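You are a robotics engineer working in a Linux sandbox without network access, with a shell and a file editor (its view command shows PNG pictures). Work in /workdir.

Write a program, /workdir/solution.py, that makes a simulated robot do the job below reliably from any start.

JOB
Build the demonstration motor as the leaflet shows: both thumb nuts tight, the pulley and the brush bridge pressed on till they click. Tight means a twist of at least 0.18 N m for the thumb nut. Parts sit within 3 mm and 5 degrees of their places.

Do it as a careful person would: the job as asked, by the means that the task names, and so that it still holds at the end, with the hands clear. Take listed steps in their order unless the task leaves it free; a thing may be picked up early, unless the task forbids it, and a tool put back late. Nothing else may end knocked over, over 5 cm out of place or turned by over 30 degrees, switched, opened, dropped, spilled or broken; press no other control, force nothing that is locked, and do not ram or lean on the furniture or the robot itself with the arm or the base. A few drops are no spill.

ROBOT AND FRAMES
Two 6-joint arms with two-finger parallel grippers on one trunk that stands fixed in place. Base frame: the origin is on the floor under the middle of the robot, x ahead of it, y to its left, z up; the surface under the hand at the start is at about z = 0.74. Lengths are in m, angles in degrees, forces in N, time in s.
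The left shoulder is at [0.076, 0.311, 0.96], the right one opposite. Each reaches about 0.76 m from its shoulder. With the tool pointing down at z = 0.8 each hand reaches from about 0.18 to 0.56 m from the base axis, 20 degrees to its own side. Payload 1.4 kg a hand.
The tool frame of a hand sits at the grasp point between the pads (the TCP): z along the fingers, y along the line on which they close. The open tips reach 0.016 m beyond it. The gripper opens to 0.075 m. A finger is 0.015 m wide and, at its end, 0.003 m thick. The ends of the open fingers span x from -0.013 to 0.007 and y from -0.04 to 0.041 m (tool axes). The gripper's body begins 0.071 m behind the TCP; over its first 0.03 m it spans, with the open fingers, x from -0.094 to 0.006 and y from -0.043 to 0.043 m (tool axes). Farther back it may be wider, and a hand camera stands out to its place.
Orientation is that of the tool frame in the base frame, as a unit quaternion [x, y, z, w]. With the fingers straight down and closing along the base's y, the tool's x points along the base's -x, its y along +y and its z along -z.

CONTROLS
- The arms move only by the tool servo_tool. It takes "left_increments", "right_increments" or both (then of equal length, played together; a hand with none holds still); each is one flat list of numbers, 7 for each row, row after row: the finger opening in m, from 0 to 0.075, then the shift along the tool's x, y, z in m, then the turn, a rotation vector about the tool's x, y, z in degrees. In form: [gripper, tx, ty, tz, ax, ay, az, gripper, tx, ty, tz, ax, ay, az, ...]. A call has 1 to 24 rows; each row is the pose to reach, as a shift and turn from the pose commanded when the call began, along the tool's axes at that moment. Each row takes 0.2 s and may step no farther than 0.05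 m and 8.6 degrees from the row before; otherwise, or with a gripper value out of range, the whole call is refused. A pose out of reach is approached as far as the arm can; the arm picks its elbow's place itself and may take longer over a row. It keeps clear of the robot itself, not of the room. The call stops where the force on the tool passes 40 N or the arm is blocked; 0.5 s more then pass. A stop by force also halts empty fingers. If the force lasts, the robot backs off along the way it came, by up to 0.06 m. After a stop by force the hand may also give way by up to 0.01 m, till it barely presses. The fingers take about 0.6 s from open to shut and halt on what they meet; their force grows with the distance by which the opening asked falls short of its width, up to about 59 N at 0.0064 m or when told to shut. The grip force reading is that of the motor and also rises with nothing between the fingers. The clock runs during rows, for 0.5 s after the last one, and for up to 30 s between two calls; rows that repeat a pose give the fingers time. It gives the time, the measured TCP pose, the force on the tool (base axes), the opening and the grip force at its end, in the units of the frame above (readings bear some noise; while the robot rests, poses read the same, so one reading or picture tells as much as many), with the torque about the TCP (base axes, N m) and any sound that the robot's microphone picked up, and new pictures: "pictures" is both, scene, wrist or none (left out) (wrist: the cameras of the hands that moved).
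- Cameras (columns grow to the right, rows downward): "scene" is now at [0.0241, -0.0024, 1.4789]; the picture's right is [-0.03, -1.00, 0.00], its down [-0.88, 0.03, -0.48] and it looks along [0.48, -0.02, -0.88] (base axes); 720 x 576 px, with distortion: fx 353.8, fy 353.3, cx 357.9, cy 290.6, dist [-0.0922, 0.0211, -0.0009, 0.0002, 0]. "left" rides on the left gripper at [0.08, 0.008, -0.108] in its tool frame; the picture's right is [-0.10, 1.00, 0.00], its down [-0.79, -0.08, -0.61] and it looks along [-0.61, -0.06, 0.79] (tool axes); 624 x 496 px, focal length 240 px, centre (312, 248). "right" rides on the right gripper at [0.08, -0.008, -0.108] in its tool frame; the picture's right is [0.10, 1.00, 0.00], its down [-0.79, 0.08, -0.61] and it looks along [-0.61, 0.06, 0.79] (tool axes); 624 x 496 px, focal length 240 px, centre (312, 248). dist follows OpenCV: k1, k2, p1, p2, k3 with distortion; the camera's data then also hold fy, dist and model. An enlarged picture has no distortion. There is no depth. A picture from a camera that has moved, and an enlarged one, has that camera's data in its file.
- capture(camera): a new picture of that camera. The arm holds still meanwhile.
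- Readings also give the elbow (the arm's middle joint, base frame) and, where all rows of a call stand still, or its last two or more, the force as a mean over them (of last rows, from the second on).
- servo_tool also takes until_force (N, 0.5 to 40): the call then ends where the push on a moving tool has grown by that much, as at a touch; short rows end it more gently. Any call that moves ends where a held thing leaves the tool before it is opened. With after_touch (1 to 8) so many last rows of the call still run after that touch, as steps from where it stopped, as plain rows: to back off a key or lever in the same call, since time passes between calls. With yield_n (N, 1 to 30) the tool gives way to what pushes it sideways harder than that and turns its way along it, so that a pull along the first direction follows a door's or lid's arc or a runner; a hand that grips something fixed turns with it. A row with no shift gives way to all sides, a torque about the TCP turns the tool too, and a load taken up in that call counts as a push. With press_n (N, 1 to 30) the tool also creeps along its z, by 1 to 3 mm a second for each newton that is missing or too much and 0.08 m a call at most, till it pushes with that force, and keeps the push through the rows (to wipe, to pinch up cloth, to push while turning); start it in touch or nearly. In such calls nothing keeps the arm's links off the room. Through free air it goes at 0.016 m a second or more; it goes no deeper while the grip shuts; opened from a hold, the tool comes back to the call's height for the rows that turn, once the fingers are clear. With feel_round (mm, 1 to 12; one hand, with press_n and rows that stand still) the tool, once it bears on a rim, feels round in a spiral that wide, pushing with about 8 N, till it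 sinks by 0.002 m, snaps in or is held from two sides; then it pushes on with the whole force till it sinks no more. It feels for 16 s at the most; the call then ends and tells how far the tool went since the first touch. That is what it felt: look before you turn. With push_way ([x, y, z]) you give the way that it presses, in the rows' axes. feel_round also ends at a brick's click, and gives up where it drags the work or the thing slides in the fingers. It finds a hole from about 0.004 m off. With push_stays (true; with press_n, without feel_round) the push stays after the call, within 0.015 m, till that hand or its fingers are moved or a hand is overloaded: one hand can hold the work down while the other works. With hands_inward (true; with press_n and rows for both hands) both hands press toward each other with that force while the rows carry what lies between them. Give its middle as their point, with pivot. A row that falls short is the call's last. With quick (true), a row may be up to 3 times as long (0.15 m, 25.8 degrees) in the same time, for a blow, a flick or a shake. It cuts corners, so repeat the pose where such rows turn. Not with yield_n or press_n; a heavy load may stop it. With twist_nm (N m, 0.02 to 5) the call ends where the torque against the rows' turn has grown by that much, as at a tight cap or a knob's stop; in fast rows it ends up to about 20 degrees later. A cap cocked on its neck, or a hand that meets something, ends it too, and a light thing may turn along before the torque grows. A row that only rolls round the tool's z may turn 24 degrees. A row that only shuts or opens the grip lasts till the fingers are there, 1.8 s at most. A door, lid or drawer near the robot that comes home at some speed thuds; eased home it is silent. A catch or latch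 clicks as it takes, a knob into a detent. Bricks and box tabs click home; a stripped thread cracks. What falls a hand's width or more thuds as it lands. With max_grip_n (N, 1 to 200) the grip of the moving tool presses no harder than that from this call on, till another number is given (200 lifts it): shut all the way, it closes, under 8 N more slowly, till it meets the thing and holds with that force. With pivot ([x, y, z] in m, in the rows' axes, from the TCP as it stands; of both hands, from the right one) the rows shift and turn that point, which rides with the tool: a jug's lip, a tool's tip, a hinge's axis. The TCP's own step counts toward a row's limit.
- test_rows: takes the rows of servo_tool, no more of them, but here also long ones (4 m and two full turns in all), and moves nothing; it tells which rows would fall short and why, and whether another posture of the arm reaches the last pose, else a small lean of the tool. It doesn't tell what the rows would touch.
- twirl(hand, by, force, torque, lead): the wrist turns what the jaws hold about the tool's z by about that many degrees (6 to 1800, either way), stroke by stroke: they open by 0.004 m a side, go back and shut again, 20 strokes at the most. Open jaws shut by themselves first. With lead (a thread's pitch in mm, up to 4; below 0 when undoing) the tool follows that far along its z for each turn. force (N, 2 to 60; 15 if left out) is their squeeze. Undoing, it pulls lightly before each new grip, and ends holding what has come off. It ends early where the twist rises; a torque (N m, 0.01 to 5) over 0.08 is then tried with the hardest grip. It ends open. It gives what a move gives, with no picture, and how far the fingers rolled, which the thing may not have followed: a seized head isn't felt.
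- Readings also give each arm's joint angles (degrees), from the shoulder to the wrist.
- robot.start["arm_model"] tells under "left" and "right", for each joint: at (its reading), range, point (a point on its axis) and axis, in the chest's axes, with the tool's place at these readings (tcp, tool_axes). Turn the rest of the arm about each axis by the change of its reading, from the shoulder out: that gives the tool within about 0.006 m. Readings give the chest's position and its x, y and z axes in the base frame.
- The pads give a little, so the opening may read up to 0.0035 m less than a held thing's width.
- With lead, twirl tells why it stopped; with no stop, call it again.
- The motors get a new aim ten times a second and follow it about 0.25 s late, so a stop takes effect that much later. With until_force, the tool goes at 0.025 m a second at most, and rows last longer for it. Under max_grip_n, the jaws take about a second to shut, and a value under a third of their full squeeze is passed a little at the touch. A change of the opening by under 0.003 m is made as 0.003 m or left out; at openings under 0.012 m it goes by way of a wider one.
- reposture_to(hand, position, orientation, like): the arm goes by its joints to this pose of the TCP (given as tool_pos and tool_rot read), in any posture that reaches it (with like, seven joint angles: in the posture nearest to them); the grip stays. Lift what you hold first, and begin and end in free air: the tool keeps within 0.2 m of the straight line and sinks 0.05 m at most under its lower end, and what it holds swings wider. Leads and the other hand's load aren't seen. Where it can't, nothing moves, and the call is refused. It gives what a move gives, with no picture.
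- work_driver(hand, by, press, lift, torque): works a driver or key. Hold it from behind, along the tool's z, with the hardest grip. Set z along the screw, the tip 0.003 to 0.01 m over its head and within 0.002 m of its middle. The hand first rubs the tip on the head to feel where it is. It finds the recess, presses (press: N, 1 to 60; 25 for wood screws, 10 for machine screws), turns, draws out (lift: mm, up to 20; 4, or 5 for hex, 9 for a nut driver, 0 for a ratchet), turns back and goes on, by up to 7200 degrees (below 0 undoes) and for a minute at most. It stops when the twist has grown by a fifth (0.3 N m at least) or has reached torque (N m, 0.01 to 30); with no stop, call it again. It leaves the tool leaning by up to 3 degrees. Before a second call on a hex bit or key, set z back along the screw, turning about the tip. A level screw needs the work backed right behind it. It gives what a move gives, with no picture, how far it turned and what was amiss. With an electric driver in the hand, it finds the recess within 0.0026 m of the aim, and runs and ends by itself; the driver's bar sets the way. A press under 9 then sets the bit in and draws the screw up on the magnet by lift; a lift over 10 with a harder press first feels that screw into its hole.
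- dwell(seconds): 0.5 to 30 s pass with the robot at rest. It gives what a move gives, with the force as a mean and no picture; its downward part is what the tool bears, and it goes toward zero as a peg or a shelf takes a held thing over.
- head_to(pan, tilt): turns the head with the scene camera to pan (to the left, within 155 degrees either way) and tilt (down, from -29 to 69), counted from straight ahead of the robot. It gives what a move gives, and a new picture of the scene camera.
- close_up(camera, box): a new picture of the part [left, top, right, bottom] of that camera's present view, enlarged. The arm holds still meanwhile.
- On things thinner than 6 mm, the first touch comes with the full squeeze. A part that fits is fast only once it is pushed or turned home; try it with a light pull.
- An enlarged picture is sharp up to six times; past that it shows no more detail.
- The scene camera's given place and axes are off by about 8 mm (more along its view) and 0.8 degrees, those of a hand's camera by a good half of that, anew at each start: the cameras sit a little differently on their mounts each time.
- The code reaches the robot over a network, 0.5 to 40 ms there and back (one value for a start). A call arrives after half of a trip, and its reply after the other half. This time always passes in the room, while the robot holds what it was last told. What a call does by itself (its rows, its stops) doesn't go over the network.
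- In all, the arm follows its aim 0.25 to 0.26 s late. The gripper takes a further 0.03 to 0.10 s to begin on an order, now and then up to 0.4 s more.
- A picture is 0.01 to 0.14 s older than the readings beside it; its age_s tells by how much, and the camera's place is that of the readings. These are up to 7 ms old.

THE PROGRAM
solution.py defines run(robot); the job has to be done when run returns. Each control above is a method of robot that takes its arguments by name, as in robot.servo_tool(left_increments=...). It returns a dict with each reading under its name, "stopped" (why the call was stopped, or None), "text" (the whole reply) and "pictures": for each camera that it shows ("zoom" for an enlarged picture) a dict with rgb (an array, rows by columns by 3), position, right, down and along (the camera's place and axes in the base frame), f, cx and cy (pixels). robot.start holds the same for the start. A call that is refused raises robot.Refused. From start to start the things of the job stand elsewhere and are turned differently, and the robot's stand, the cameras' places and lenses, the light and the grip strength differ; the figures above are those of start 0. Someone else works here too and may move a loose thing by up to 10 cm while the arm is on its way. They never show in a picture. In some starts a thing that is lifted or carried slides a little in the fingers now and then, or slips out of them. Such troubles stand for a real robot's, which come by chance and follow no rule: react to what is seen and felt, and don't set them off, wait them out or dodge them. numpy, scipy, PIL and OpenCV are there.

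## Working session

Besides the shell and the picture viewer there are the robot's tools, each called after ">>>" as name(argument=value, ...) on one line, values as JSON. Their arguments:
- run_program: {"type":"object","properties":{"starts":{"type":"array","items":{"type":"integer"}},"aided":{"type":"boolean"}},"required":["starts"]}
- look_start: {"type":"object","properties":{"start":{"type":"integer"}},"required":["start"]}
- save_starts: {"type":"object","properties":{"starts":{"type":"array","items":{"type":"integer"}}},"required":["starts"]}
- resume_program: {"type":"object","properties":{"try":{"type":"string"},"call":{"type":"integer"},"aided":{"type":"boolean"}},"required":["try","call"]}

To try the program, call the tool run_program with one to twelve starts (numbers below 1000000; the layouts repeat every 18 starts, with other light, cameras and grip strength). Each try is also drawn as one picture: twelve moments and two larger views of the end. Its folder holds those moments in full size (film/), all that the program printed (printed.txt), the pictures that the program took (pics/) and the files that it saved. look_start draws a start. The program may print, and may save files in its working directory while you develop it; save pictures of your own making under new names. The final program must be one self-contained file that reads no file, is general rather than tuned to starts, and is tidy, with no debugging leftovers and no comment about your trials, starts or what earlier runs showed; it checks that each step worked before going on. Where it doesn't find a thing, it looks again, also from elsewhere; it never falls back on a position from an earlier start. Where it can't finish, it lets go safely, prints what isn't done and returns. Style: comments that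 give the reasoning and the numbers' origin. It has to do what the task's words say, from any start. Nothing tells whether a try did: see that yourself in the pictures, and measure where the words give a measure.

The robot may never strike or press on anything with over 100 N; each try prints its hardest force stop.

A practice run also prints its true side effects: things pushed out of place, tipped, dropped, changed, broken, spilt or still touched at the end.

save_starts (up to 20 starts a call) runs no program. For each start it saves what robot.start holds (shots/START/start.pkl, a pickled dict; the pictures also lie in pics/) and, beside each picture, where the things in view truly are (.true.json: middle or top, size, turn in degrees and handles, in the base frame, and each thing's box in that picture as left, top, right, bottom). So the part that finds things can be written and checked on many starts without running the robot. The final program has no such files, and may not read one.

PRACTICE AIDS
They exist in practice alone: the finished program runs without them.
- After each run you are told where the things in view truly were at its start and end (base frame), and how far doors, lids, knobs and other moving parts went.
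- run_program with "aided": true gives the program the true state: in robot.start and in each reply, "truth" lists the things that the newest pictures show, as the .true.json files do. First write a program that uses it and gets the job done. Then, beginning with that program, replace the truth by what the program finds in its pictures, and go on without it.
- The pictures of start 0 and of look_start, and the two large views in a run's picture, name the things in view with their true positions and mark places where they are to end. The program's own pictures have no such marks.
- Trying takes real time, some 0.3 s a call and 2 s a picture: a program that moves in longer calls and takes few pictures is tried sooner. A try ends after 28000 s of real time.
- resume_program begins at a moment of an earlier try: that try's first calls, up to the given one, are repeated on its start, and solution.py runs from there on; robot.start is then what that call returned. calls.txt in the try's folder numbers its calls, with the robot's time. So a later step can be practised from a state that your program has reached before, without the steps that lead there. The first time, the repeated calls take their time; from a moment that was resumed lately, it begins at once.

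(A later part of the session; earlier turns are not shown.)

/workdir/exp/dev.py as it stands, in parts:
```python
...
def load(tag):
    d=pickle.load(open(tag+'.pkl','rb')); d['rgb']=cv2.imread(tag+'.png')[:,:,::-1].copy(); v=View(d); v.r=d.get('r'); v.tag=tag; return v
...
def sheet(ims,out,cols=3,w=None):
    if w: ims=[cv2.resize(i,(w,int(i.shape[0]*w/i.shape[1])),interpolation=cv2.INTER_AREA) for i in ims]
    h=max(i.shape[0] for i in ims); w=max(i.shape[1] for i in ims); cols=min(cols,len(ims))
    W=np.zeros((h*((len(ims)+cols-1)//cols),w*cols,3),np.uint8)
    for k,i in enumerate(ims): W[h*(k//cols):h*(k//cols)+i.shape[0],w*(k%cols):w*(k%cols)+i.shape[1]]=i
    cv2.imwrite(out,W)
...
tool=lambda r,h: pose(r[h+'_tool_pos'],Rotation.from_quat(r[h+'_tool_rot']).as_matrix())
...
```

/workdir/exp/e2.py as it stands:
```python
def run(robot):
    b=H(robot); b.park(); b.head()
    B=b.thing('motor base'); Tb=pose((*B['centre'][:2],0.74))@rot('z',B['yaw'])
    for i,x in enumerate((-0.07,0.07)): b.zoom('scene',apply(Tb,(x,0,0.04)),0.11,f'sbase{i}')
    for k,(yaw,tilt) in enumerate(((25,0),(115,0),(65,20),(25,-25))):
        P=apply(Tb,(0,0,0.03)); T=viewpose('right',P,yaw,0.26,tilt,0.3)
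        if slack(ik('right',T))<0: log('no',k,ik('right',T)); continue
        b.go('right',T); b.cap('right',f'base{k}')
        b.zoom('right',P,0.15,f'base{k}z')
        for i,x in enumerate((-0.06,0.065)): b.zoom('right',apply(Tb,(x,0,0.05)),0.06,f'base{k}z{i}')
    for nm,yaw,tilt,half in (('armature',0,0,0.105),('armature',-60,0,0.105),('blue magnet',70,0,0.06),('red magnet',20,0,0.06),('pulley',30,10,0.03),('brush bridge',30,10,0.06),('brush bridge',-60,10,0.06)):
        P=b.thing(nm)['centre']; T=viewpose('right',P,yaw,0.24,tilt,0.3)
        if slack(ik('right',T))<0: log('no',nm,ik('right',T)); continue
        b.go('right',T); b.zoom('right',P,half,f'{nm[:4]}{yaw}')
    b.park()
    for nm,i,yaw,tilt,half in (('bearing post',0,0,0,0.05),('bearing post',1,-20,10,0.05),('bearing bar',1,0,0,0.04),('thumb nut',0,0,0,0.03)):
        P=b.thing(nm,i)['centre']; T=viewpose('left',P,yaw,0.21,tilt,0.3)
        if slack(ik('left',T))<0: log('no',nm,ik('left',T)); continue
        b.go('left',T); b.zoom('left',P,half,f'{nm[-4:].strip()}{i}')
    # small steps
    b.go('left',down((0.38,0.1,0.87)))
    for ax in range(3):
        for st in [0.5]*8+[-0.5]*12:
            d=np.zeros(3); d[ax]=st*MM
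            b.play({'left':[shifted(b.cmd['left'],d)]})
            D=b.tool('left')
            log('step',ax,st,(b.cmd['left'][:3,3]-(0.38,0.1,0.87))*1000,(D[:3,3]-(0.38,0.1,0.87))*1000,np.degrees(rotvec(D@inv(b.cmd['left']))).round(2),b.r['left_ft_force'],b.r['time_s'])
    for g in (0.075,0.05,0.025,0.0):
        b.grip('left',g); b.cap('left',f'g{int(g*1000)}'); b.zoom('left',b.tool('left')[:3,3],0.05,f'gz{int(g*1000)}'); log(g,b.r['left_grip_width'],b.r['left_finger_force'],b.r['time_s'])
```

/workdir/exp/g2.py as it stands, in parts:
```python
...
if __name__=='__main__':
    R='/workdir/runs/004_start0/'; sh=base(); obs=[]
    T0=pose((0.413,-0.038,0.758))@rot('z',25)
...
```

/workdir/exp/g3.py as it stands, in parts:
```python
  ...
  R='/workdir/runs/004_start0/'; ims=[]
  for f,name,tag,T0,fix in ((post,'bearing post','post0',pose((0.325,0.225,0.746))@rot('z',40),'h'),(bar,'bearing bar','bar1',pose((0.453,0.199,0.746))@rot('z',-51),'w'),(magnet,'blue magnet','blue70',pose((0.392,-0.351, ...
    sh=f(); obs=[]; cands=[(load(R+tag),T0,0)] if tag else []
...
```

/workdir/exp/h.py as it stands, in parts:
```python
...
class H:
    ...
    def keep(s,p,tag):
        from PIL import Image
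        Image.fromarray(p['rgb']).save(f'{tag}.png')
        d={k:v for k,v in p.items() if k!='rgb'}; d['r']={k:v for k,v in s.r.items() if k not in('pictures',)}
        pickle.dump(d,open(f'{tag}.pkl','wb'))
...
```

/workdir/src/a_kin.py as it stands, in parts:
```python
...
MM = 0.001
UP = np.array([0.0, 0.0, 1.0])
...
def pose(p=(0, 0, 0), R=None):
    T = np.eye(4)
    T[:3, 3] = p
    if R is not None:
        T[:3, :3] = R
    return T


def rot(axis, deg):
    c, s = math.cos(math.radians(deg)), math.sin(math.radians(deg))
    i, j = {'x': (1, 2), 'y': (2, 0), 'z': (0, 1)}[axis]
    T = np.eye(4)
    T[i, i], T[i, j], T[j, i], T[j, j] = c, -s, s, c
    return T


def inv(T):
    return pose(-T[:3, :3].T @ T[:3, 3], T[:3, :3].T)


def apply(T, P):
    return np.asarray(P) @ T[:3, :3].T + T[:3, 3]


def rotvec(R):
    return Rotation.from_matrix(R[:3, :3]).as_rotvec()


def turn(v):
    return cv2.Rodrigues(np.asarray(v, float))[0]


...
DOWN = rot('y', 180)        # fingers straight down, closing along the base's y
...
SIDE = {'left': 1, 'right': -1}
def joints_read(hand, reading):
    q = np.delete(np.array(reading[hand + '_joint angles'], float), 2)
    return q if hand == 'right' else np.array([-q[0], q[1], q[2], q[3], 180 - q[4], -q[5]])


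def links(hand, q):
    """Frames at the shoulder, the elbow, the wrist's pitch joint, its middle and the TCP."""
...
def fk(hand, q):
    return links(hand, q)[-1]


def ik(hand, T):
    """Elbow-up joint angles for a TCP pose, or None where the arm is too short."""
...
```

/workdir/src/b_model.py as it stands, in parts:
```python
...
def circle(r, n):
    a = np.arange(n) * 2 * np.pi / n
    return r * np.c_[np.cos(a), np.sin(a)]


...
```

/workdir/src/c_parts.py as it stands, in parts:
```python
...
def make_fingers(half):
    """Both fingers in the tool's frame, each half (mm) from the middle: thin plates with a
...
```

View /tmp/a.png

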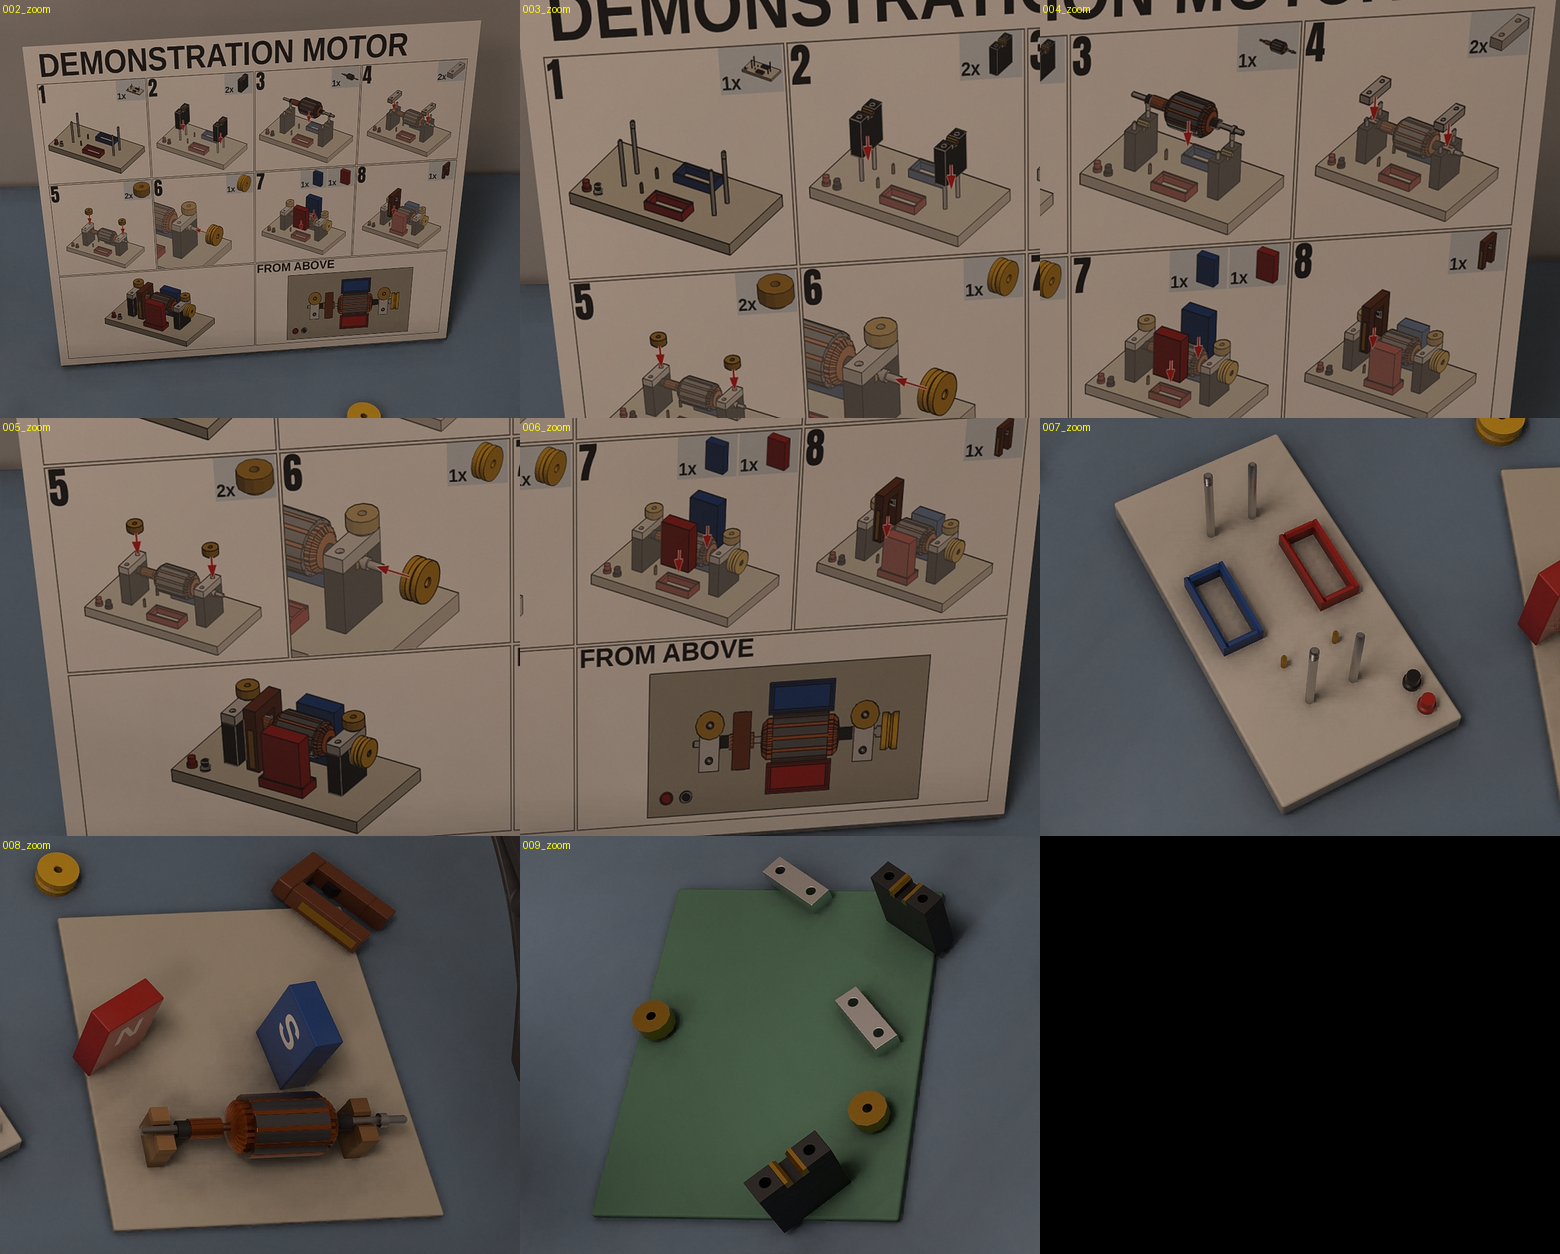

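```bash
cd /workdir; cat exp/an4.py; cat > exp/an5.py <<'EOF'
exec(open('/workdir/exp/dev.py').read())
out={}
for s in range(13,18):
    R=f'/workdir/runs/007_start{s}/'
    t=[t for t in pickle.load(open(R+'scene.pkl','rb'))['r']['truth'] if t['name']=='motor base'][0]
    T0=pose((*t['centre'][:2],PLATE))@rot('z',t['yaw'])
    for h in SIDE:
        rows=[]
        for i in range(16):
            v=load(R+f'{h}{i}'); Tt=tool(v.r,h); oth=[(make_fingers(37.5),Tt)] if i==0 else [(oth[0][0],Tt)]
            best=None
            for a in ((0,0,0),(3,0,0),(-3,0,0),(0,3,0),(0,-3,0),(3,3,0),(-3,-3,0),(3,-3,0),(-3,3,0),(6,0,0),(-6,0,0),(0,6,0),(0,-6,0)):
                D=v.T@pose((0,0,0),turn(np.radians(a)))@inv(v.T)
                F=fit(BASE,D@T0,[v],oth,reach=0.012)
                if best is None or F.support>best.support: best=F
                if best.support>0.78: break
            rows.append(dict(q=joints_read(h,v.r),cam=inv(Tt)@v.T,tool=Tt,CB=inv(v.T)@best.T,sup=best.support,n=best.count,info=best.info,camT=v.T,F=np.array(v.r[h+'_ft_force'])))
        out[s,h]=(T0,rows); print(s,h,' '.join('%.2f'%r['sup'] for r in rows))
pickle.dump(out,open('/workdir/exp/an5.pkl','wb'))
EOF
time python3 exp/an5.py
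```

```text
exec(open('/workdir/exp/dev.py').read())
np.set_printoptions(precision=2)
FI=make_fingers(37.5)
for s in (1,2,3,4,5,7,9,11):
    out=[]; D=None
    for n in range(12):
        v=load(f'/workdir/runs/005_start{s}/w{n}'); B=pickle.load(open(f'/workdir/runs/005_start{s}/scene.pkl','rb'))['r']['truth'][0]
        h='right' if B['centre'][1]<0.01 else 'left'; Tr=tool(v.r,h); T0=pose((*B['centre'][:2],PLATE))@rot('z',B['yaw'])
        if D is None: D=fit(FI,Tr,[v],reach=0.008,prior=(Tr,(0.003,)*3+(0.3,)*3)).T; D=inv(v.T)@D; Tb=T0
        Tf=v.T@D
        F=fit(BASE,Tb,[v],[(FI,Tf)],reach=0.02 if n==0 else 0.004); Tb=F.T
        true=T0@inv(F.T)@Tf; out.append(np.r_[(true[:3,3]-Tr[:3,3])*1000,np.degrees(rotvec(true@inv(Tr))),F.support])
    out=np.array(out); print(s,h,out.mean(0),'sd',out.std(0))
    if s==2: print(out)
13 left 0.77 0.82 0.69 0.80 0.86 0.78 0.52 0.60 0.86 0.72 0.52 0.82 0.86 0.68 0.84 0.66
13 right 0.88 0.84 0.91 0.83 0.87 0.92 0.89 0.91 0.83 0.90 0.62 0.71 0.89 0.92 0.90 0.84
14 left 0.91 0.90 0.88 0.90 0.87 0.81 0.82 0.85 0.43 0.89 0.85 0.88 0.90 0.88 0.91 0.86
14 right 0.64 0.76 0.85 0.65 0.87 0.81 0.82 0.85 0.66 0.60 0.81 0.87 0.78 0.55 0.72 0.81
15 left 0.88 0.85 0.84 0.88 0.60 0.80 0.69 0.89 0.81 0.85 0.81 0.56 0.81 0.77 0.83 0.73
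15 right 0.88 0.94 0.74 0.52 0.51 0.71 0.94 0.91 0.00 0.79 0.84 0.63 0.47 0.91 0.46 0.62
16 left 0.90 0.64 0.68 0.87 0.90 0.84 0.88 0.62 0.84 0.56 0.65 0.66 0.72 0.86 0.72 0.90
16 right 0.89 0.57 0.91 0.67 0.89 0.85 0.89 0.90 0.86 0.60 0.68 0.86 0.69 0.87 0.89 0.77
17 left 0.84 0.88 0.84 0.87 0.68 0.88 0.84 0.73 0.69 0.87 0.86 0.85 0.86 0.84 0.87 0.85
17 right 0.72 0.91 0.66 0.88 0.90 0.85 0.90 0.88 0.89 0.86 0.84 0.86 0.85 0.88 0.91 0.74
real	0m27.199s
user	0m26.965s
sys	0m0.260s
```

```bash
cd /workdir; cat > exp/an6.py <<'EOF'
exec(open('/workdir/exp/dev.py').read())
from scipy.optimize import least_squares
np.set_printoptions(precision=2)
D=pickle.load(open('/workdir/exp/an5.pkl','rb'))
def axes(h,q):
    sh,el,pi,wr,tcp=links(h,q)
    return [(sh[:3,3]-0*UP,UP),(sh[:3,3],sh[:3,1]),(el[:3,3],el[:3,1]),(pi[:3,3],pi[:3,1]),(wr[:3,3],-wr[:3,0]),(wr[:3,3],-wr[:3,2])],(sh,el,pi,wr,tcp)
def levers(h,q):
    A,(sh,el,pi,wr,tcp)=axes(h,q)
    pts=[(apply(sh,(0,0,0.13)),1.2,1),(apply(el,(0.13,0,0.05)),1.0,2),(apply(pi,(0,0,-0.05)),0.4,3),(wr[:3,3],0.3,4),(apply(tcp,(-0.03,0,-0.1)),0.8,5)]
    return np.array([sum(m*np.cross(p-o,(0,0,-9.81))@a for p,m,k in pts if k>=j) for j,(o,a) in enumerate(A)])
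def P6(x): return pose(np.array(x[:3])*MM,turn(np.radians(x[3:6])))
def resid(x,key,model):
    T0,rows=D[key]; h=key[1]; out=[]
    for r in rows:
        if r['sup']<0.75: continue
        tau=r.setdefault('tau',levers(h,r['q']))
        dq=x[:6].copy()
        if 'g' in model: dq+=x[18:24]*tau
        if 'b' in model: dq+=x[24:30]*np.tanh(tau/0.05)
        if 's' in model: dq+=x[30:36]*(r['q']-np.array([0,30,90,30,90,0]))/100
        B=fk(h,r['q']+dq)@r['cam']@P6(x[6:12])@r['CB']; E=inv(T0@P6(x[12:18]))@B
        C=r['CB']; Ec=C@E@inv(C)
        out.append(np.r_[E[:3,3]*1000/1.0,np.degrees(rotvec(E))/0.3])
    return np.array(out)
if __name__=='__main__':
  for model in ('','g','gb','gbs'):
    print('model',model)
    for key in D:
        pr=np.r_[[3]*6,[3]*3,[0.6]*3,[4]*3,[0.5]*3,[1]*6,[0.5]*6,[1]*6]
        s=least_squares(lambda x:np.r_[resid(x,key,model).ravel(),x/pr],np.zeros(36),loss='soft_l1'); x=s.x; R=resid(x,key,model)
        print(key[0],key[1][0],len(R),'rms',np.sqrt((R**2).mean(0))*[1,1,1,.3,.3,.3],*(('dq',x[:6],'cam',x[6:12],'B',x[12:18]) if model in('','gb') else ()),*(('g',x[18:24]) if 'g' in model else ()),*(('b',x[24:30]) if 'b' in model else ()),*(('s',x[30:36]) if 's' in model else ()))
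EOF
time python3 exp/an6.py
```

```text
model 
13 l 9 rms [1.2  0.89 0.61 0.28 0.39 0.26] dq [ 0.48  0.98 -0.46  4.08  0.36 -2.25] cam [-3.1   2.29  3.86  0.1  -0.31 -0.06] B [15.77 -0.85  0.53  0.33 -0.62  0.33]
13 r 14 rms [1.05 0.68 0.9  0.67 0.34 0.17] dq [ 0.07 -0.31  0.83  1.43  1.68 -2.26] cam [-0.58 -2.28 -6.79  0.06  0.3   0.21] B [ 7.73  3.53 -0.35 -0.44 -0.58 -0.01]
14 l 15 rms [0.74 1.17 0.78 0.47 0.37 0.19] dq [ 1.32 -0.09  1.22  3.01  2.34 -1.72] cam [-0.58  1.54 -7.78  0.26  0.25  0.16] B [-15.33  -0.66   3.73  -0.48   0.51   0.41]
14 r 10 rms [0.51 0.42 0.47 0.28 0.16 0.14] dq [ 1.65  0.34 -0.35 -0.73  4.17  5.31] cam [ 3.94  0.68 -8.41 -0.56 -0.01 -0.13] B [ 2.04  2.18  0.01  0.25  0.03 -0.06]
15 l 12 rms [1.21 1.5  3.84 2.88 2.54 0.29] dq [-0.12 -0.11  1.38 -0.65 -1.4  -1.18] cam [-0.14  6.28 -5.47 -0.14 -0.41 -0.35] B [-4.35 -1.23 -1.51 -0.33  0.17  0.09]
15 r 7 rms [1.14 3.7  3.12 2.92 0.34 0.38] dq [ 0.32  0.51 -0.37  2.58  1.99 -3.5 ] cam [-3.18 -0.97  2.29  0.17 -0.08  0.06] B [-4.47 -7.45  2.78  0.33  0.42 -0.66]
16 l 8 rms [0.61 0.51 0.77 0.16 0.15 0.17] dq [ 0.82  0.51  0.09  1.91  0.95 -1.24] cam [ 1.85 -3.27  2.24  0.14 -0.02 -0.28] B [-0.56  4.97  1.63  0.31  0.64  0.57]
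16 r 11 rms [1.36 0.67 3.88 0.64 0.29 0.16] dq [ 0.59  0.14  0.44 -2.76  1.51 -1.28] cam [-1.62  1.08  0.89 -0.35 -0.14 -0.02] B [-0.37 -6.76 -4.18  0.15 -0.33  0.27]
17 l 13 rms [1.12 0.78 0.78 0.17 0.13 0.14] dq [ 0.34  0.77  0.12 -1.75  0.3  -0.61] cam [-2.41  3.18 -3.69 -0.02 -0.15  0.07] B [ 3.02  6.93 -2.92 -0.38 -0.62 -0.13]
17 r 13 rms [0.57 0.67 0.76 0.39 0.2  0.14] dq [ 0.16 -0.3   0.44 -4.23 -0.59  0.67] cam [1.58 0.73 2.9  0.45 0.42 0.14] B [-2.62 13.56 -1.92 -0.14  0.27 -0.09]
model g
13 l 9 rms [1.15 0.85 0.58 0.31 0.38 0.26] g [ 0.    0.02 -0.01  0.15  0.1   0.04]
13 r 14 rms [0.62 0.74 0.8  0.66 0.35 0.17] g [-0.    0.04 -0.08  0.62  0.09 -0.17]
14 l 15 rms [0.6  1.03 0.78 0.43 0.27 0.15] g [ 0.    0.03  0.06  0.63  1.3  -0.04]
14 r 10 rms [0.42 0.38 0.41 0.25 0.15 0.13] g [ 0.    0.   -0.22  0.67  0.62  0.1 ]
15 l 12 rms [0.96 1.33 4.3  2.78 2.46 0.28] g [ 0.    0.1  -0.02  0.85  1.12  0.41]
15 r 7 rms [0.65 3.94 2.13 2.88 0.36 0.38] g [ 0.    0.04 -0.26  0.33  2.17 -0.15]
16 l 8 rms [0.6  0.42 0.67 0.12 0.12 0.16] g [-0.    0.04 -0.06  0.37  0.45 -0.23]
16 r 11 rms [1.37 0.43 3.7  0.62 0.32 0.16] g [-0.    0.08  0.05  0.25 -0.06  0.05]
17 l 13 rms [0.88 0.68 0.35 0.14 0.12 0.16] g [ 0.    0.12 -0.02  0.66  1.09 -0.08]
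17 r 13 rms [0.59 0.6  0.46 0.36 0.2  0.15] g [-0.    0.09 -0.25  0.44  0.1   0.1 ]
model gb
13 l 9 rms [0.95 0.82 0.58 0.3  0.35 0.27] dq [ 0.5   0.67 -0.19  3.91  0.37 -2.15] cam [-3.01  1.76  4.35  0.13 -0.29 -0.05] B [16.15 -1.58  0.8   0.2  -0.76  0.25] g [-0.    0.03 -0.1   0.02 -0.35  0.  ] b [-0.    0.02 -0.01  0.63  0.19  0.01]
13 r 14 rms [0.54 0.69 0.81 0.66 0.36 0.16] dq [ 0.15 -0.53  1.19  1.25  1.82 -2.19] cam [-0.64 -2.71 -6.25  0.09  0.26  0.2 ] B [ 7.29  3.76 -1.07 -0.29 -0.5   0.  ] g [ 0.    0.04 -0.09  0.48 -0.09 -0.03] b [-0.   -0.01  0.03  0.11  0.02 -0.12]
14 l 15 rms [0.57 0.96 0.79 0.43 0.25 0.16] dq [ 1.35  0.07  0.75  2.82  2.34 -1.75] cam [-0.59 -0.68 -4.41  0.36  0.32  0.21] B [-14.48  -0.94  -1.75  -0.32   0.62   0.46] g [-0.    0.02  0.06  0.21  0.83  0.04] b [-0.    0.    0.02  0.21  0.06  0.  ]
14 r 10 rms [0.42 0.38 0.41 0.25 0.15 0.12] dq [ 1.62  0.42  0.15 -0.3   4.07  5.23] cam [ 4.02 -0.73 -6.87 -0.5  -0.08 -0.18] B [ 2.4   2.27  0.36  0.18  0.17 -0.04] g [ 0.   -0.   -0.23  0.69  0.54  0.02] b [0.   0.01 0.   0.09 0.02 0.09]
15 l 12 rms [0.83 1.23 4.46 2.73 2.45 0.27] dq [-0.18 -1.05  0.52 -0.01 -1.43 -1.2 ] cam [-0.17  5.01 -2.65  0.04 -0.39 -0.32] B [-5.26 -1.36 -1.99 -0.37  0.42  0.11] g [-0.    0.09  0.08  0.79  0.2   0.05] b [-0.   -0.03  0.01  0.    0.28  0.18]
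15 r 7 rms [0.67 3.6  1.96 2.9  0.35 0.44] dq [ 0.41 -0.82  1.8   2.79  2.06 -3.68] cam [-2.12 -2.52  4.04  0.18  0.03  0.1 ] B [ -2.23 -13.73   0.9    0.01   0.07  -0.29] g [-0.    0.04 -0.22  0.47  0.62 -0.04] b [-0.   -0.02  0.04  0.06  0.36 -0.34]
16 l 8 rms [0.59 0.39 0.66 0.11 0.12 0.16] dq [ 0.75 -0.17  0.43  1.81  0.89 -1.25] cam [ 1.73 -3.99  3.55  0.2   0.02 -0.23] B [-0.51  5.08  1.69  0.32  0.52  0.56] g [ 0.    0.04 -0.05  0.4   0.22  0.02] b [ 0.   -0.    0.01  0.04  0.07 -0.1 ]
16 r 11 rms [1.16 0.39 3.64 0.6  0.3  0.15] dq [ 0.59 -0.93  0.16 -2.55  1.47 -1.36] cam [-1.57  1.53  1.58 -0.34 -0.19 -0.05] B [-0.86 -5.54 -3.15  0.18 -0.27  0.34] g [-0.    0.09  0.09  0.26 -0.74  0.04] b [-0.   -0.02  0.   -0.09  0.25 -0.  ]
17 l 13 rms [0.85 0.66 0.36 0.14 0.13 0.17] dq [ 0.17 -1.48  0.99 -1.73  0.19 -0.57] cam [-2.62  1.63 -2.07  0.04 -0.09  0.13] B [ 0.71  3.43 -1.96 -0.43 -0.39 -0.25] g [-0.    0.12 -0.02  0.67  0.55 -0.  ] b [-0.   -0.04  0.03 -0.04  0.11 -0.03]
17 r 13 rms [0.55 0.56 0.44 0.36 0.2  0.15] dq [ 0.26 -1.26  1.61 -3.82 -0.52  0.75] cam [1.48 0.7  2.85 0.42 0.45 0.16] B [-2.56 12.13  0.26 -0.2   0.23 -0.09] g [-0.    0.1  -0.26  0.47 -0.21 -0.03] b [-0.   -0.03  0.04 -0.07  0.1   0.04]
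model gbs
13 l 9 rms [0.78 0.63 0.58 0.25 0.35 0.26] g [-0.   -0.02 -0.07  0.22 -0.22 -0.04] b [ 0.    0.05 -0.03  0.41  0.23 -0.17] s [-1.9  -0.13  0.13  0.19  0.08  0.15]
13 r 14 rms [0.51 0.65 0.82 0.66 0.36 0.15] g [ 0.    0.   -0.02  0.29 -0.27 -0.05] b [ 0.    0.    0.01  0.13  0.03 -0.15] s [-0.54 -0.05 -0.21 -0.35 -0.21  0.03]
14 l 15 rms [0.59 0.92 0.78 0.38 0.25 0.17] g [0.   0.03 0.07 0.27 0.34 0.01] b [-0.    0.01 -0.01  0.16  0.08 -0.08] s [-0.53 -0.09  0.43  0.04 -0.48 -0.  ]
14 r 10 rms [0.42 0.35 0.4  0.24 0.16 0.11] g [ 0.    0.01 -0.25  0.6   0.36  0.01] b [ 0.    0.01  0.    0.12 -0.05  0.08] s [ 0.05  0.06  0.13 -0.21 -0.49 -0.05]
15 l 12 rms [0.63 1.2  4.56 2.72 2.4  0.23] g [0.   0.06 0.14 0.73 0.12 0.05] b [-0.   -0.02 -0.01  0.01  0.27  0.22] s [-0.76 -0.04  0.11  0.03 -0.16  0.3 ]
15 r 7 rms [0.45 3.62 1.86 2.8  0.33 0.4 ] g [-0.   -0.04 -0.24  0.34  0.35 -0.07] b [ 0.    0.02  0.02  0.06  0.19 -0.58] s [-1.89  0.01 -0.1  -0.27 -1.24 -0.26]
16 l 8 rms [0.5  0.42 0.64 0.12 0.12 0.11] g [-0.    0.03 -0.03  0.32  0.02  0.11] b [0.   0.   0.   0.04 0.12 0.04] s [-0.43  0.11 -0.01 -0.05 -0.1   0.27]
16 r 11 rms [1.03 0.45 3.53 0.58 0.3  0.14] g [-0.    0.07  0.03  0.25  0.03  0.03] b [ 0.   -0.02  0.01 -0.09  0.33 -0.07] s [-0.06  0.14 -0.09 -0.13  1.03 -0.15]
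17 l 13 rms [0.75 0.68 0.32 0.12 0.12 0.16] g [-0.    0.1   0.05  0.4   0.39  0.05] b [ 0.   -0.03  0.01 -0.04  0.13  0.12] s [-0.52  0.22  0.04 -0.25 -0.17  0.26]
17 r 13 rms [0.5  0.55 0.48 0.35 0.19 0.13] g [ 0.    0.07 -0.14  0.12 -0.08 -0.03] b [ 0.   -0.02  0.01 -0.05  0.1  -0.01] s [-0.31  0.14 -0.06 -0.58  0.02 -0.03]
real	3m14.527s
user	3m14.576s
sys	0m0.068s
```

```bash
cd /workdir; cat > exp/an7.py <<'EOF'
exec(open('/workdir/exp/an6.py').read().split("def resid")[0])
G=np.array([0,0.06,-0.12,0.5,0.5,0.0])
def jac(h,q,p):
    A,_=axes(h,q); return np.array([np.r_[np.cross(a,p-o)*1000*np.pi/180,a] for o,a in A]).T
def solve(key,verbose=True):
    T0,rows=D[key]; h=key[1]; rows=[r for r in rows if r['sup']>0.74]
    x=np.zeros(18); pr=np.r_[[3]*6,[4]*3,[0.5]*3,[30]*3,[0.3]*3]
    def res(x):
        out=[]
        for r in rows:
            tau=r.setdefault('tau',levers(h,r['q']))
            B=fk(h,r['q']+x[:6]+G*tau)@r['cam']@P6(x[6:12])@r['CB']; Tt=pose(T0[:3,3]+x[12:15]*MM,turn(np.radians(x[15:18]))@T0[:3,:3])
            out.append(np.r_[(B[:3,3]-Tt[:3,3])*1000/0.7,np.degrees(rotvec(B@inv(Tt)))/0.25])
        return np.array(out)
    w=np.ones(len(rows))
    for it in range(6):
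        R=res(x); w=1/(1+(R**2).mean(1)/2) if it else w
        J=np.array([((res(x+1e-3*e)-R)/1e-3*np.sqrt(w)[:,None]).ravel() for e in np.eye(18)]).T
        Hh=J.T@J+np.diag(1/pr**2); x-=np.linalg.solve(Hh,J.T@(R*np.sqrt(w)[:,None]).ravel()+x/pr**2)
    return x,res(x),rows,np.sqrt(np.diag(np.linalg.inv(Hh))),w
if __name__=='__main__':
  for key in D:
    x,R,rows,sd,w=solve(key); h=key[1]; ok=w>0.3
    # true - read at some tool-down poses
    errs=[]
    for p in ((0.3,0.3*SIDE[h],0.8),(0.4,0.15*SIDE[h],0.8),(0.26,0.47*SIDE[h],0.96),(0.3,0.15*SIDE[h],0.98)):
        q=ik(h,pose(p,DOWN[:3,:3])); errs.append((fk(h,q+x[:6]+G*levers(h,q))[:3,3]-p)*1000-x[12:15])
    print(key[0],h[0],ok.sum(),'rms',np.sqrt((R[ok]**2).mean(0))*[.7,.7,.7,.25,.25,.25],'dq',x[:6],'cam',x[6:12],'off',-x[12:15],x[15:18],'\n     err',*np.round(errs,1))
  print(sd)
EOF
time python3 exp/an7.py
```

```text
13 l 9 rms [1.   0.77 0.68 0.36 0.38 0.26] dq [ 0.02 -0.46  0.56  4.31  0.34 -2.29] cam [-3.51  2.74  4.16  0.2  -0.22 -0.09] off [20.31  0.62 -4.59] [-0.33  0.58  0.01] 
     err [ 2.1 -2.1 -0.6] [ 3.1  4.7 -1.6] [  6.5 -12.1  -0.8] [ 4.4  6.3 -0.5]
13 r 12 rms [0.51 0.47 0.53 0.19 0.19 0.12] dq [ 0.16 -0.9   1.55  1.46  1.7  -2.18] cam [-0.71 -2.54 -6.52  0.12  0.27  0.18] off [9.2  4.5  0.77] [ 0.26  0.64 -0.  ] 
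     err [-3.  -1.5  1.5] [ 0.  -5.1  0.4] [-1.5  5.2  1.4] [ 2.3 -5.7  0.2]
14 l 15 rms [0.54 1.05 0.77 0.47 0.31 0.17] dq [ 0.86 -0.89  1.89  3.21  2.3  -1.77] cam [-0.63  1.1  -6.81  0.32  0.27  0.17] off [18.41  2.56 -4.09] [-0.42  0.48  0.  ] 
     err [-3.5 -2.2 -2.4] [-1.2  7.4 -2.8] [  4.3 -12.5  -4.9] [ 1.   7.4 -3. ]
14 r 10 rms [0.45 0.31 0.49 0.28 0.14 0.14] dq [ 1.73 -0.59 -0.02 -0.22  4.19  5.21] cam [ 4.13  0.07 -7.41 -0.47 -0.12 -0.07] off [-1.44 -1.83 -2.83] [ 0.24  0.01 -0.02] 
     err [ 4.  -2.6 -0.9] [ 3.   2.9 -2.2] [ 0.3 -3.9  2.3] [ 3.2  0.4 -1. ]
15 l 10 rms [0.76 0.77 0.7  0.15 0.26 0.29] dq [-0.37 -0.8   1.77 -0.3  -1.43 -1.38] cam [-0.62  5.1  -2.69 -0.07 -0.4  -0.32] off [ 4.98 -0.68  2.76] [-0.11  0.39  0.01] 
     err [-1.8  0.9  1. ] [ 0.3  2.1 -0.3] [ 0.6 -1.9  0.7] [ 2.8  2.1 -0.4]
15 r 6 rms [0.88 0.79 0.73 0.19 0.49 0.2 ] dq [ 0.9   0.19 -0.03  2.98  2.03 -3.73] cam [-4.16  1.22  1.77  0.29  0.14  0.16] off [12.73  2.31 -4.96] [ 0.2   0.07 -0.02] 
     err [ 2.6 -2.8 -3.2] [ 2.7 -4.9 -5.8] [ 4.5  3.  -1.8] [ 5.1 -6.6 -3.5]
16 l 8 rms [0.42 0.55 0.68 0.14 0.12 0.17] dq [ 0.1  -0.56  0.73  2.04  0.79 -1.36] cam [ 1.73 -4.06  3.42  0.19 -0.01 -0.14] off [ 9.77  4.71 -3.52] [-0.44  0.28  0.01] 
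     err [-0.1  1.8 -1.8] [ 0.2  5.7 -2.5] [ 3.5 -3.1 -2.1] [ 1.1  6.3 -1.5]
16 r 10 rms [0.5  0.61 0.38 0.27 0.35 0.16] dq [ 0.36 -0.32  1.04 -2.87  1.59 -1.24] cam [-1.36  0.93  2.53 -0.17 -0.12 -0.08] off [-7.83  3.21  5.9 ] [0.21 0.3  0.  ] 
     err [ 0.1 -0.8  2.3] [0.7 3.1 0.5] [-0.9 -6.   3.3] [2.7 4.5 1.7]
17 l 13 rms [0.68 1.08 0.37 0.12 0.14 0.15] dq [ 0.45  0.15  0.85 -1.93  0.16 -0.47] cam [-2.77  2.04 -2.36  0.   -0.1   0.04] off [-8.11  1.04  5.1 ] [-0.36  0.38 -0.01] 
     err [-4.2  2.1  0.6] [-3.2  1.5 -1.7] [-3.3  5.9  0.8] [-0.5 -1.2  0.4]
17 r 13 rms [0.65 0.56 0.46 0.19 0.36 0.15] dq [ 0.32 -0.73  0.91 -4.21 -0.51  0.63] cam [ 1.62 -0.2   4.56  0.5   0.41  0.26] off [-13.39  -4.09   3.35] [ 0.18  0.27 -0.  ] 
     err [ 2.3 -0.7  1. ] [0.1 5.5 0.8] [  2.1 -10.6   1.5] [-0.3  6.8  1.7]
[0.33 0.32 0.38 0.39 0.08 0.49 1.1  0.66 0.81 0.09 0.29 0.38 1.45 2.6  2.23 0.13 0.17 0.3 ]
real	0m11.393s
user	0m11.386s
sys	0m0.076s
```

```bash
cd /workdir; cat > exp/an8.py <<'EOF'
exec(open('/workdir/exp/an7.py').read().split("def solve")[0])
# shared: compliance per joint (6), backlash per joint (6), scale(6); local: dq6, cam6, off3, yaw1
def feats(h,q):
    A,(sh,el,pi,wr,tcp)=axes(h,q); tau=levers(h,q); return tau
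def res(key,x,g):
    T0,rows=D[key]; h=key[1]; out=[]
    for r in rows:
        if r['sup']<0.74: continue
        tau=r.setdefault('tau',levers(h,r['q']))
        q=r['q']+x[:6]+g[:6]*tau+g[6:12]*np.tanh(tau/0.05)+g[12:18]*(r['q']-[0,30,90,30,90,0])/100
        B=fk(h,q)@r['cam']@P6(x[6:12])@r['CB']; Tt=pose(T0[:3,3]+x[12:15]*MM,turn(np.radians([0,0,x[15]]))@T0[:3,:3])
        out.append(np.r_[(B[:3,3]-Tt[:3,3])*1000/0.6,np.degrees(rotvec(B@inv(Tt)))/0.2])
    return np.array(out)
for name,gp in (('g',[1]*6+[1e-4]*12),('gb',[1]*12+[1e-4]*6),('gbs',[1]*18)):
    g=np.zeros(18); X={k:np.zeros(16) for k in D}; pr=np.r_[[3]*6,[4]*3,[0.5]*3,[30]*3,0.3]; gp=np.array(gp)
    for it in range(6):
        Hs=np.diag(1/gp**2); gs=g/gp**2; keep={}; allR=[]
        for k in D:
            x=X[k]; R=res(k,x,g); w=1/(1+(R**2).mean(1)/2) if it else np.ones(len(R)); sw=np.sqrt(w)[:,None]; allR.append(R[w>0.3])
            J=np.array([((res(k,x+1e-3*e,g)-R)/1e-3*sw).ravel() for e in np.eye(16)]).T; K=np.array([((res(k,x,g+1e-3*e)-R)/1e-3*sw).ravel() for e in np.eye(18)]).T
            A=J.T@J+np.diag(1/pr**2); b=J.T@(R*sw).ravel()+x/pr**2; C=J.T@K
            Hs+=K.T@K-C.T@np.linalg.solve(A,C); gs+=K.T@(R*sw).ravel()-C.T@np.linalg.solve(A,b); keep[k]=A,b,C
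        dg=-np.linalg.solve(Hs,gs); g+=dg
        for k,(A,b,C) in keep.items(): X[k]-=np.linalg.solve(A,b+C@dg)
    R=np.vstack(allR); print(name,len(R),'rms',np.sqrt((R**2).mean(0))*[.6,.6,.6,.2,.2,.2]); np.set_printoptions(precision=3); print(' g',g); print(' sd',np.sqrt(np.diag(np.linalg.inv(Hs)))); np.set_printoptions(precision=2)
    if name=='g':
        for k,x in X.items(): print('  ',k,x)
        pickle.dump((g,X),open('/workdir/exp/an8.pkl','wb'))
        for p in [(x,y,z) for x in (0.3,0.36,0.42) for y in (0.15,0.22,0.3) for z in (0.8,)]:
            E=[]
            for k,x in X.items():
                h=k[1]; P=np.array(p)*(1,SIDE[h],1); q=ik(h,pose(P,DOWN[:3,:3])); E.append(((fk(h,q+x[:6]+g[:6]*levers(h,q))[:3,3]-P)*1000-x[12:15])*(1,SIDE[h],1))
            print(p,np.mean(E,0),np.std(E,0))
EOF
time python3 exp/an8.py
```

```text
g 97 rms [0.68 0.78 0.75 0.23 0.27 0.2 ]
 g [ 0.     0.089  0.056  0.501  0.547 -0.22   0.    -0.     0.     0.     0.    -0.    -0.     0.     0.    -0.     0.     0.   ]
 sd [1.    0.011 0.051 0.073 0.122 0.497 0.    0.    0.    0.    0.    0.    0.    0.    0.    0.    0.    0.   ]
   (13, 'left') [  0.12  -1.19  -0.23   4.37  -0.05  -2.04  -4.31   2.45   4.58   0.26  -0.18  -0.02 -18.28   1.78   6.15   0.01]
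   (13, 'right') [-0.05 -1.38  0.65  1.37  2.   -2.49 -0.3  -2.46 -5.26  0.25  0.27  0.15 -5.94 -6.29 -0.39  0.  ]
   (14, 'left') [  0.92  -1.25   0.88   3.29   1.92  -1.67  -1.19   0.58  -6.21   0.34   0.27   0.2  -16.47  -1.17   4.4   -0.  ]
   (14, 'right') [ 1.71 -0.63 -1.16 -0.08  4.27  5.16  4.16  0.04 -7.15 -0.46 -0.14 -0.09  1.93  1.18  2.1  -0.02]
   (15, 'left') [-0.25 -1.32  1.09 -0.46 -1.61 -1.25 -1.25  4.35 -1.87 -0.08 -0.37 -0.27 -3.1   1.53 -2.76  0.  ]
   (15, 'right') [  0.85   0.11  -1.3    3.3    2.15  -3.84  -4.33   1.2    1.97   0.31   0.19   0.2  -11.7   -2.95   5.42  -0.01]
   (16, 'left') [ 0.09 -0.78 -0.13  1.99  0.5  -1.1   1.46 -3.84  3.31  0.15  0.05 -0.08 -9.06 -2.74  2.46  0.01]
   (16, 'right') [ 0.32 -0.87  0.4  -3.09  1.71 -1.37 -0.93  0.84  3.25 -0.15 -0.16 -0.13  8.81 -4.13 -5.4   0.  ]
   (17, 'left') [ 0.5  -0.22 -0.03 -1.98 -0.16 -0.19 -3.07  2.03 -2.28 -0.02 -0.06  0.08 10.02  1.03 -4.66 -0.01]
   (17, 'right') [ 0.27 -1.16  0.16 -4.39 -0.39  0.5   1.92 -0.24  5.38  0.57  0.4   0.24 14.57  3.29 -3.17 -0.  ]
(0.3, 0.15, 0.8) [1.43 1.64 0.24] [2.76 4.88 1.87]
(0.3, 0.22, 0.8) [1.11 1.24 0.61] [2.97 2.73 1.7 ]
(0.3, 0.3, 0.8) [0.64 0.63 0.87] [3.23 1.68 1.67]
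(0.36, 0.15, 0.8) [ 0.82  1.52 -0.31] [2.34 4.37 1.96]
(0.36, 0.22, 0.8) [0.55 1.07 0.12] [2.68 2.47 1.83]
(0.36, 0.3, 0.8) [0.18 0.45 0.39] [3.04 1.37 1.81]
(0.42, 0.15, 0.8) [ 0.29  1.35 -1.15] [1.93 4.1  2.11]
(0.42, 0.22, 0.8) [ 0.06  0.89 -0.68] [2.35 2.46 2.  ]
(0.42, 0.3, 0.8) [-0.22  0.28 -0.41] [2.78 1.38 1.98]
gb 98 rms [0.66 0.75 0.73 0.26 0.27 0.19]
 g [ 0.     0.086  0.029  0.396  0.018  0.24   0.    -0.459  0.162  0.132  0.118 -0.056 -0.     0.     0.    -0.     0.     0.   ]
 sd [1.    0.011 0.052 0.078 0.183 0.942 1.    0.696 0.705 0.034 0.032 0.077 0.    0.    0.    0.    0.    0.   ]
gbs 98 rms [0.67 0.71 0.72 0.25 0.25 0.19]
 g [ 0.     0.073  0.128  0.192 -0.007  0.311  0.    -0.179 -0.456  0.143  0.134 -0.056 -0.572 -0.047  0.094 -0.203 -0.045  0.092]
 sd [1.    0.056 0.081 0.169 0.35  0.942 1.    0.748 0.738 0.035 0.033 0.086 0.133 0.691 0.18  0.276 0.281 0.053]
real	0m51.590s
user	0m51.662s
sys	0m0.072s
```

```bash
cd /workdir; cat > exp/lay.py <<'EOF'
exec(open('/workdir/exp/dev.py').read())
ims=[]
for s in range(18):
    p='runs/004_start0' if s==0 else f'runs/005_start{s}' if s<13 else f'runs/007_start{s}'
    tr=pickle.load(open(p+'/scene.pkl','rb'))['r']['truth']
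    im=np.full((260,520,3),255,np.uint8); px=lambda P:np.c_[260-P[:,1]*430,260-(P[:,0]-0.15)*430].astype(np.int32)
    for t in sorted(tr,key=lambda t:'board' not in t['name']):
        sx,sy,sz=t['size']; n=t['name']
        if n=='armature': sx,sy=0.044,0.185
        if n in('armature board','bearing board'): pass
        if t['tilt']>45 and n!='armature': sx=sy=max(sy,sz)*0.8
        P=apply(pose(t['centre'])@rot('z',t['yaw']),[(a*sx/2,b*sy/2,0) for a,b in((1,1),(-1,1),(-1,-1),(1,-1))])
        col={'motor base':(170,170,170),'bearing board':(180,230,180),'armature board':(190,230,250),'red magnet':(0,0,255),'blue magnet':(255,0,0),'bearing post':(0,0,0),'bearing bar':(120,120,120),'thumb nut':(0,130,170),'pulley':(0,220,255),'brush bridge':(20,60,130),'armature':(40,100,220)}.get(n,(255,0,255))
        cv2.fillPoly(im,[px(P)],col)
        if n=='motor base':
            a=px(apply(pose(t['centre'])@rot('z',t['yaw']),[(0,0,0),(0.11,0,0)])); cv2.arrowedLine(im,tuple(a[0]),tuple(a[1]),(0,0,0),2); B=t
    for y in (-0.3,0.3): cv2.circle(im,tuple(px(np.array([[0.06,y]]))[0]),int(0.5*430),(200,0,200),1)
    cv2.putText(im,f"{s}: {B['centre'][:2]} {B['yaw']}",(3,14),0,0.5,(0,0,0),1); cv2.rectangle(im,(0,0),(519,259),(0,0,0),1); ims.append(im)
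sheet(ims,'/tmp/a.png',3)
EOF
python3 exp/lay.py
```

```text
(no output)
```

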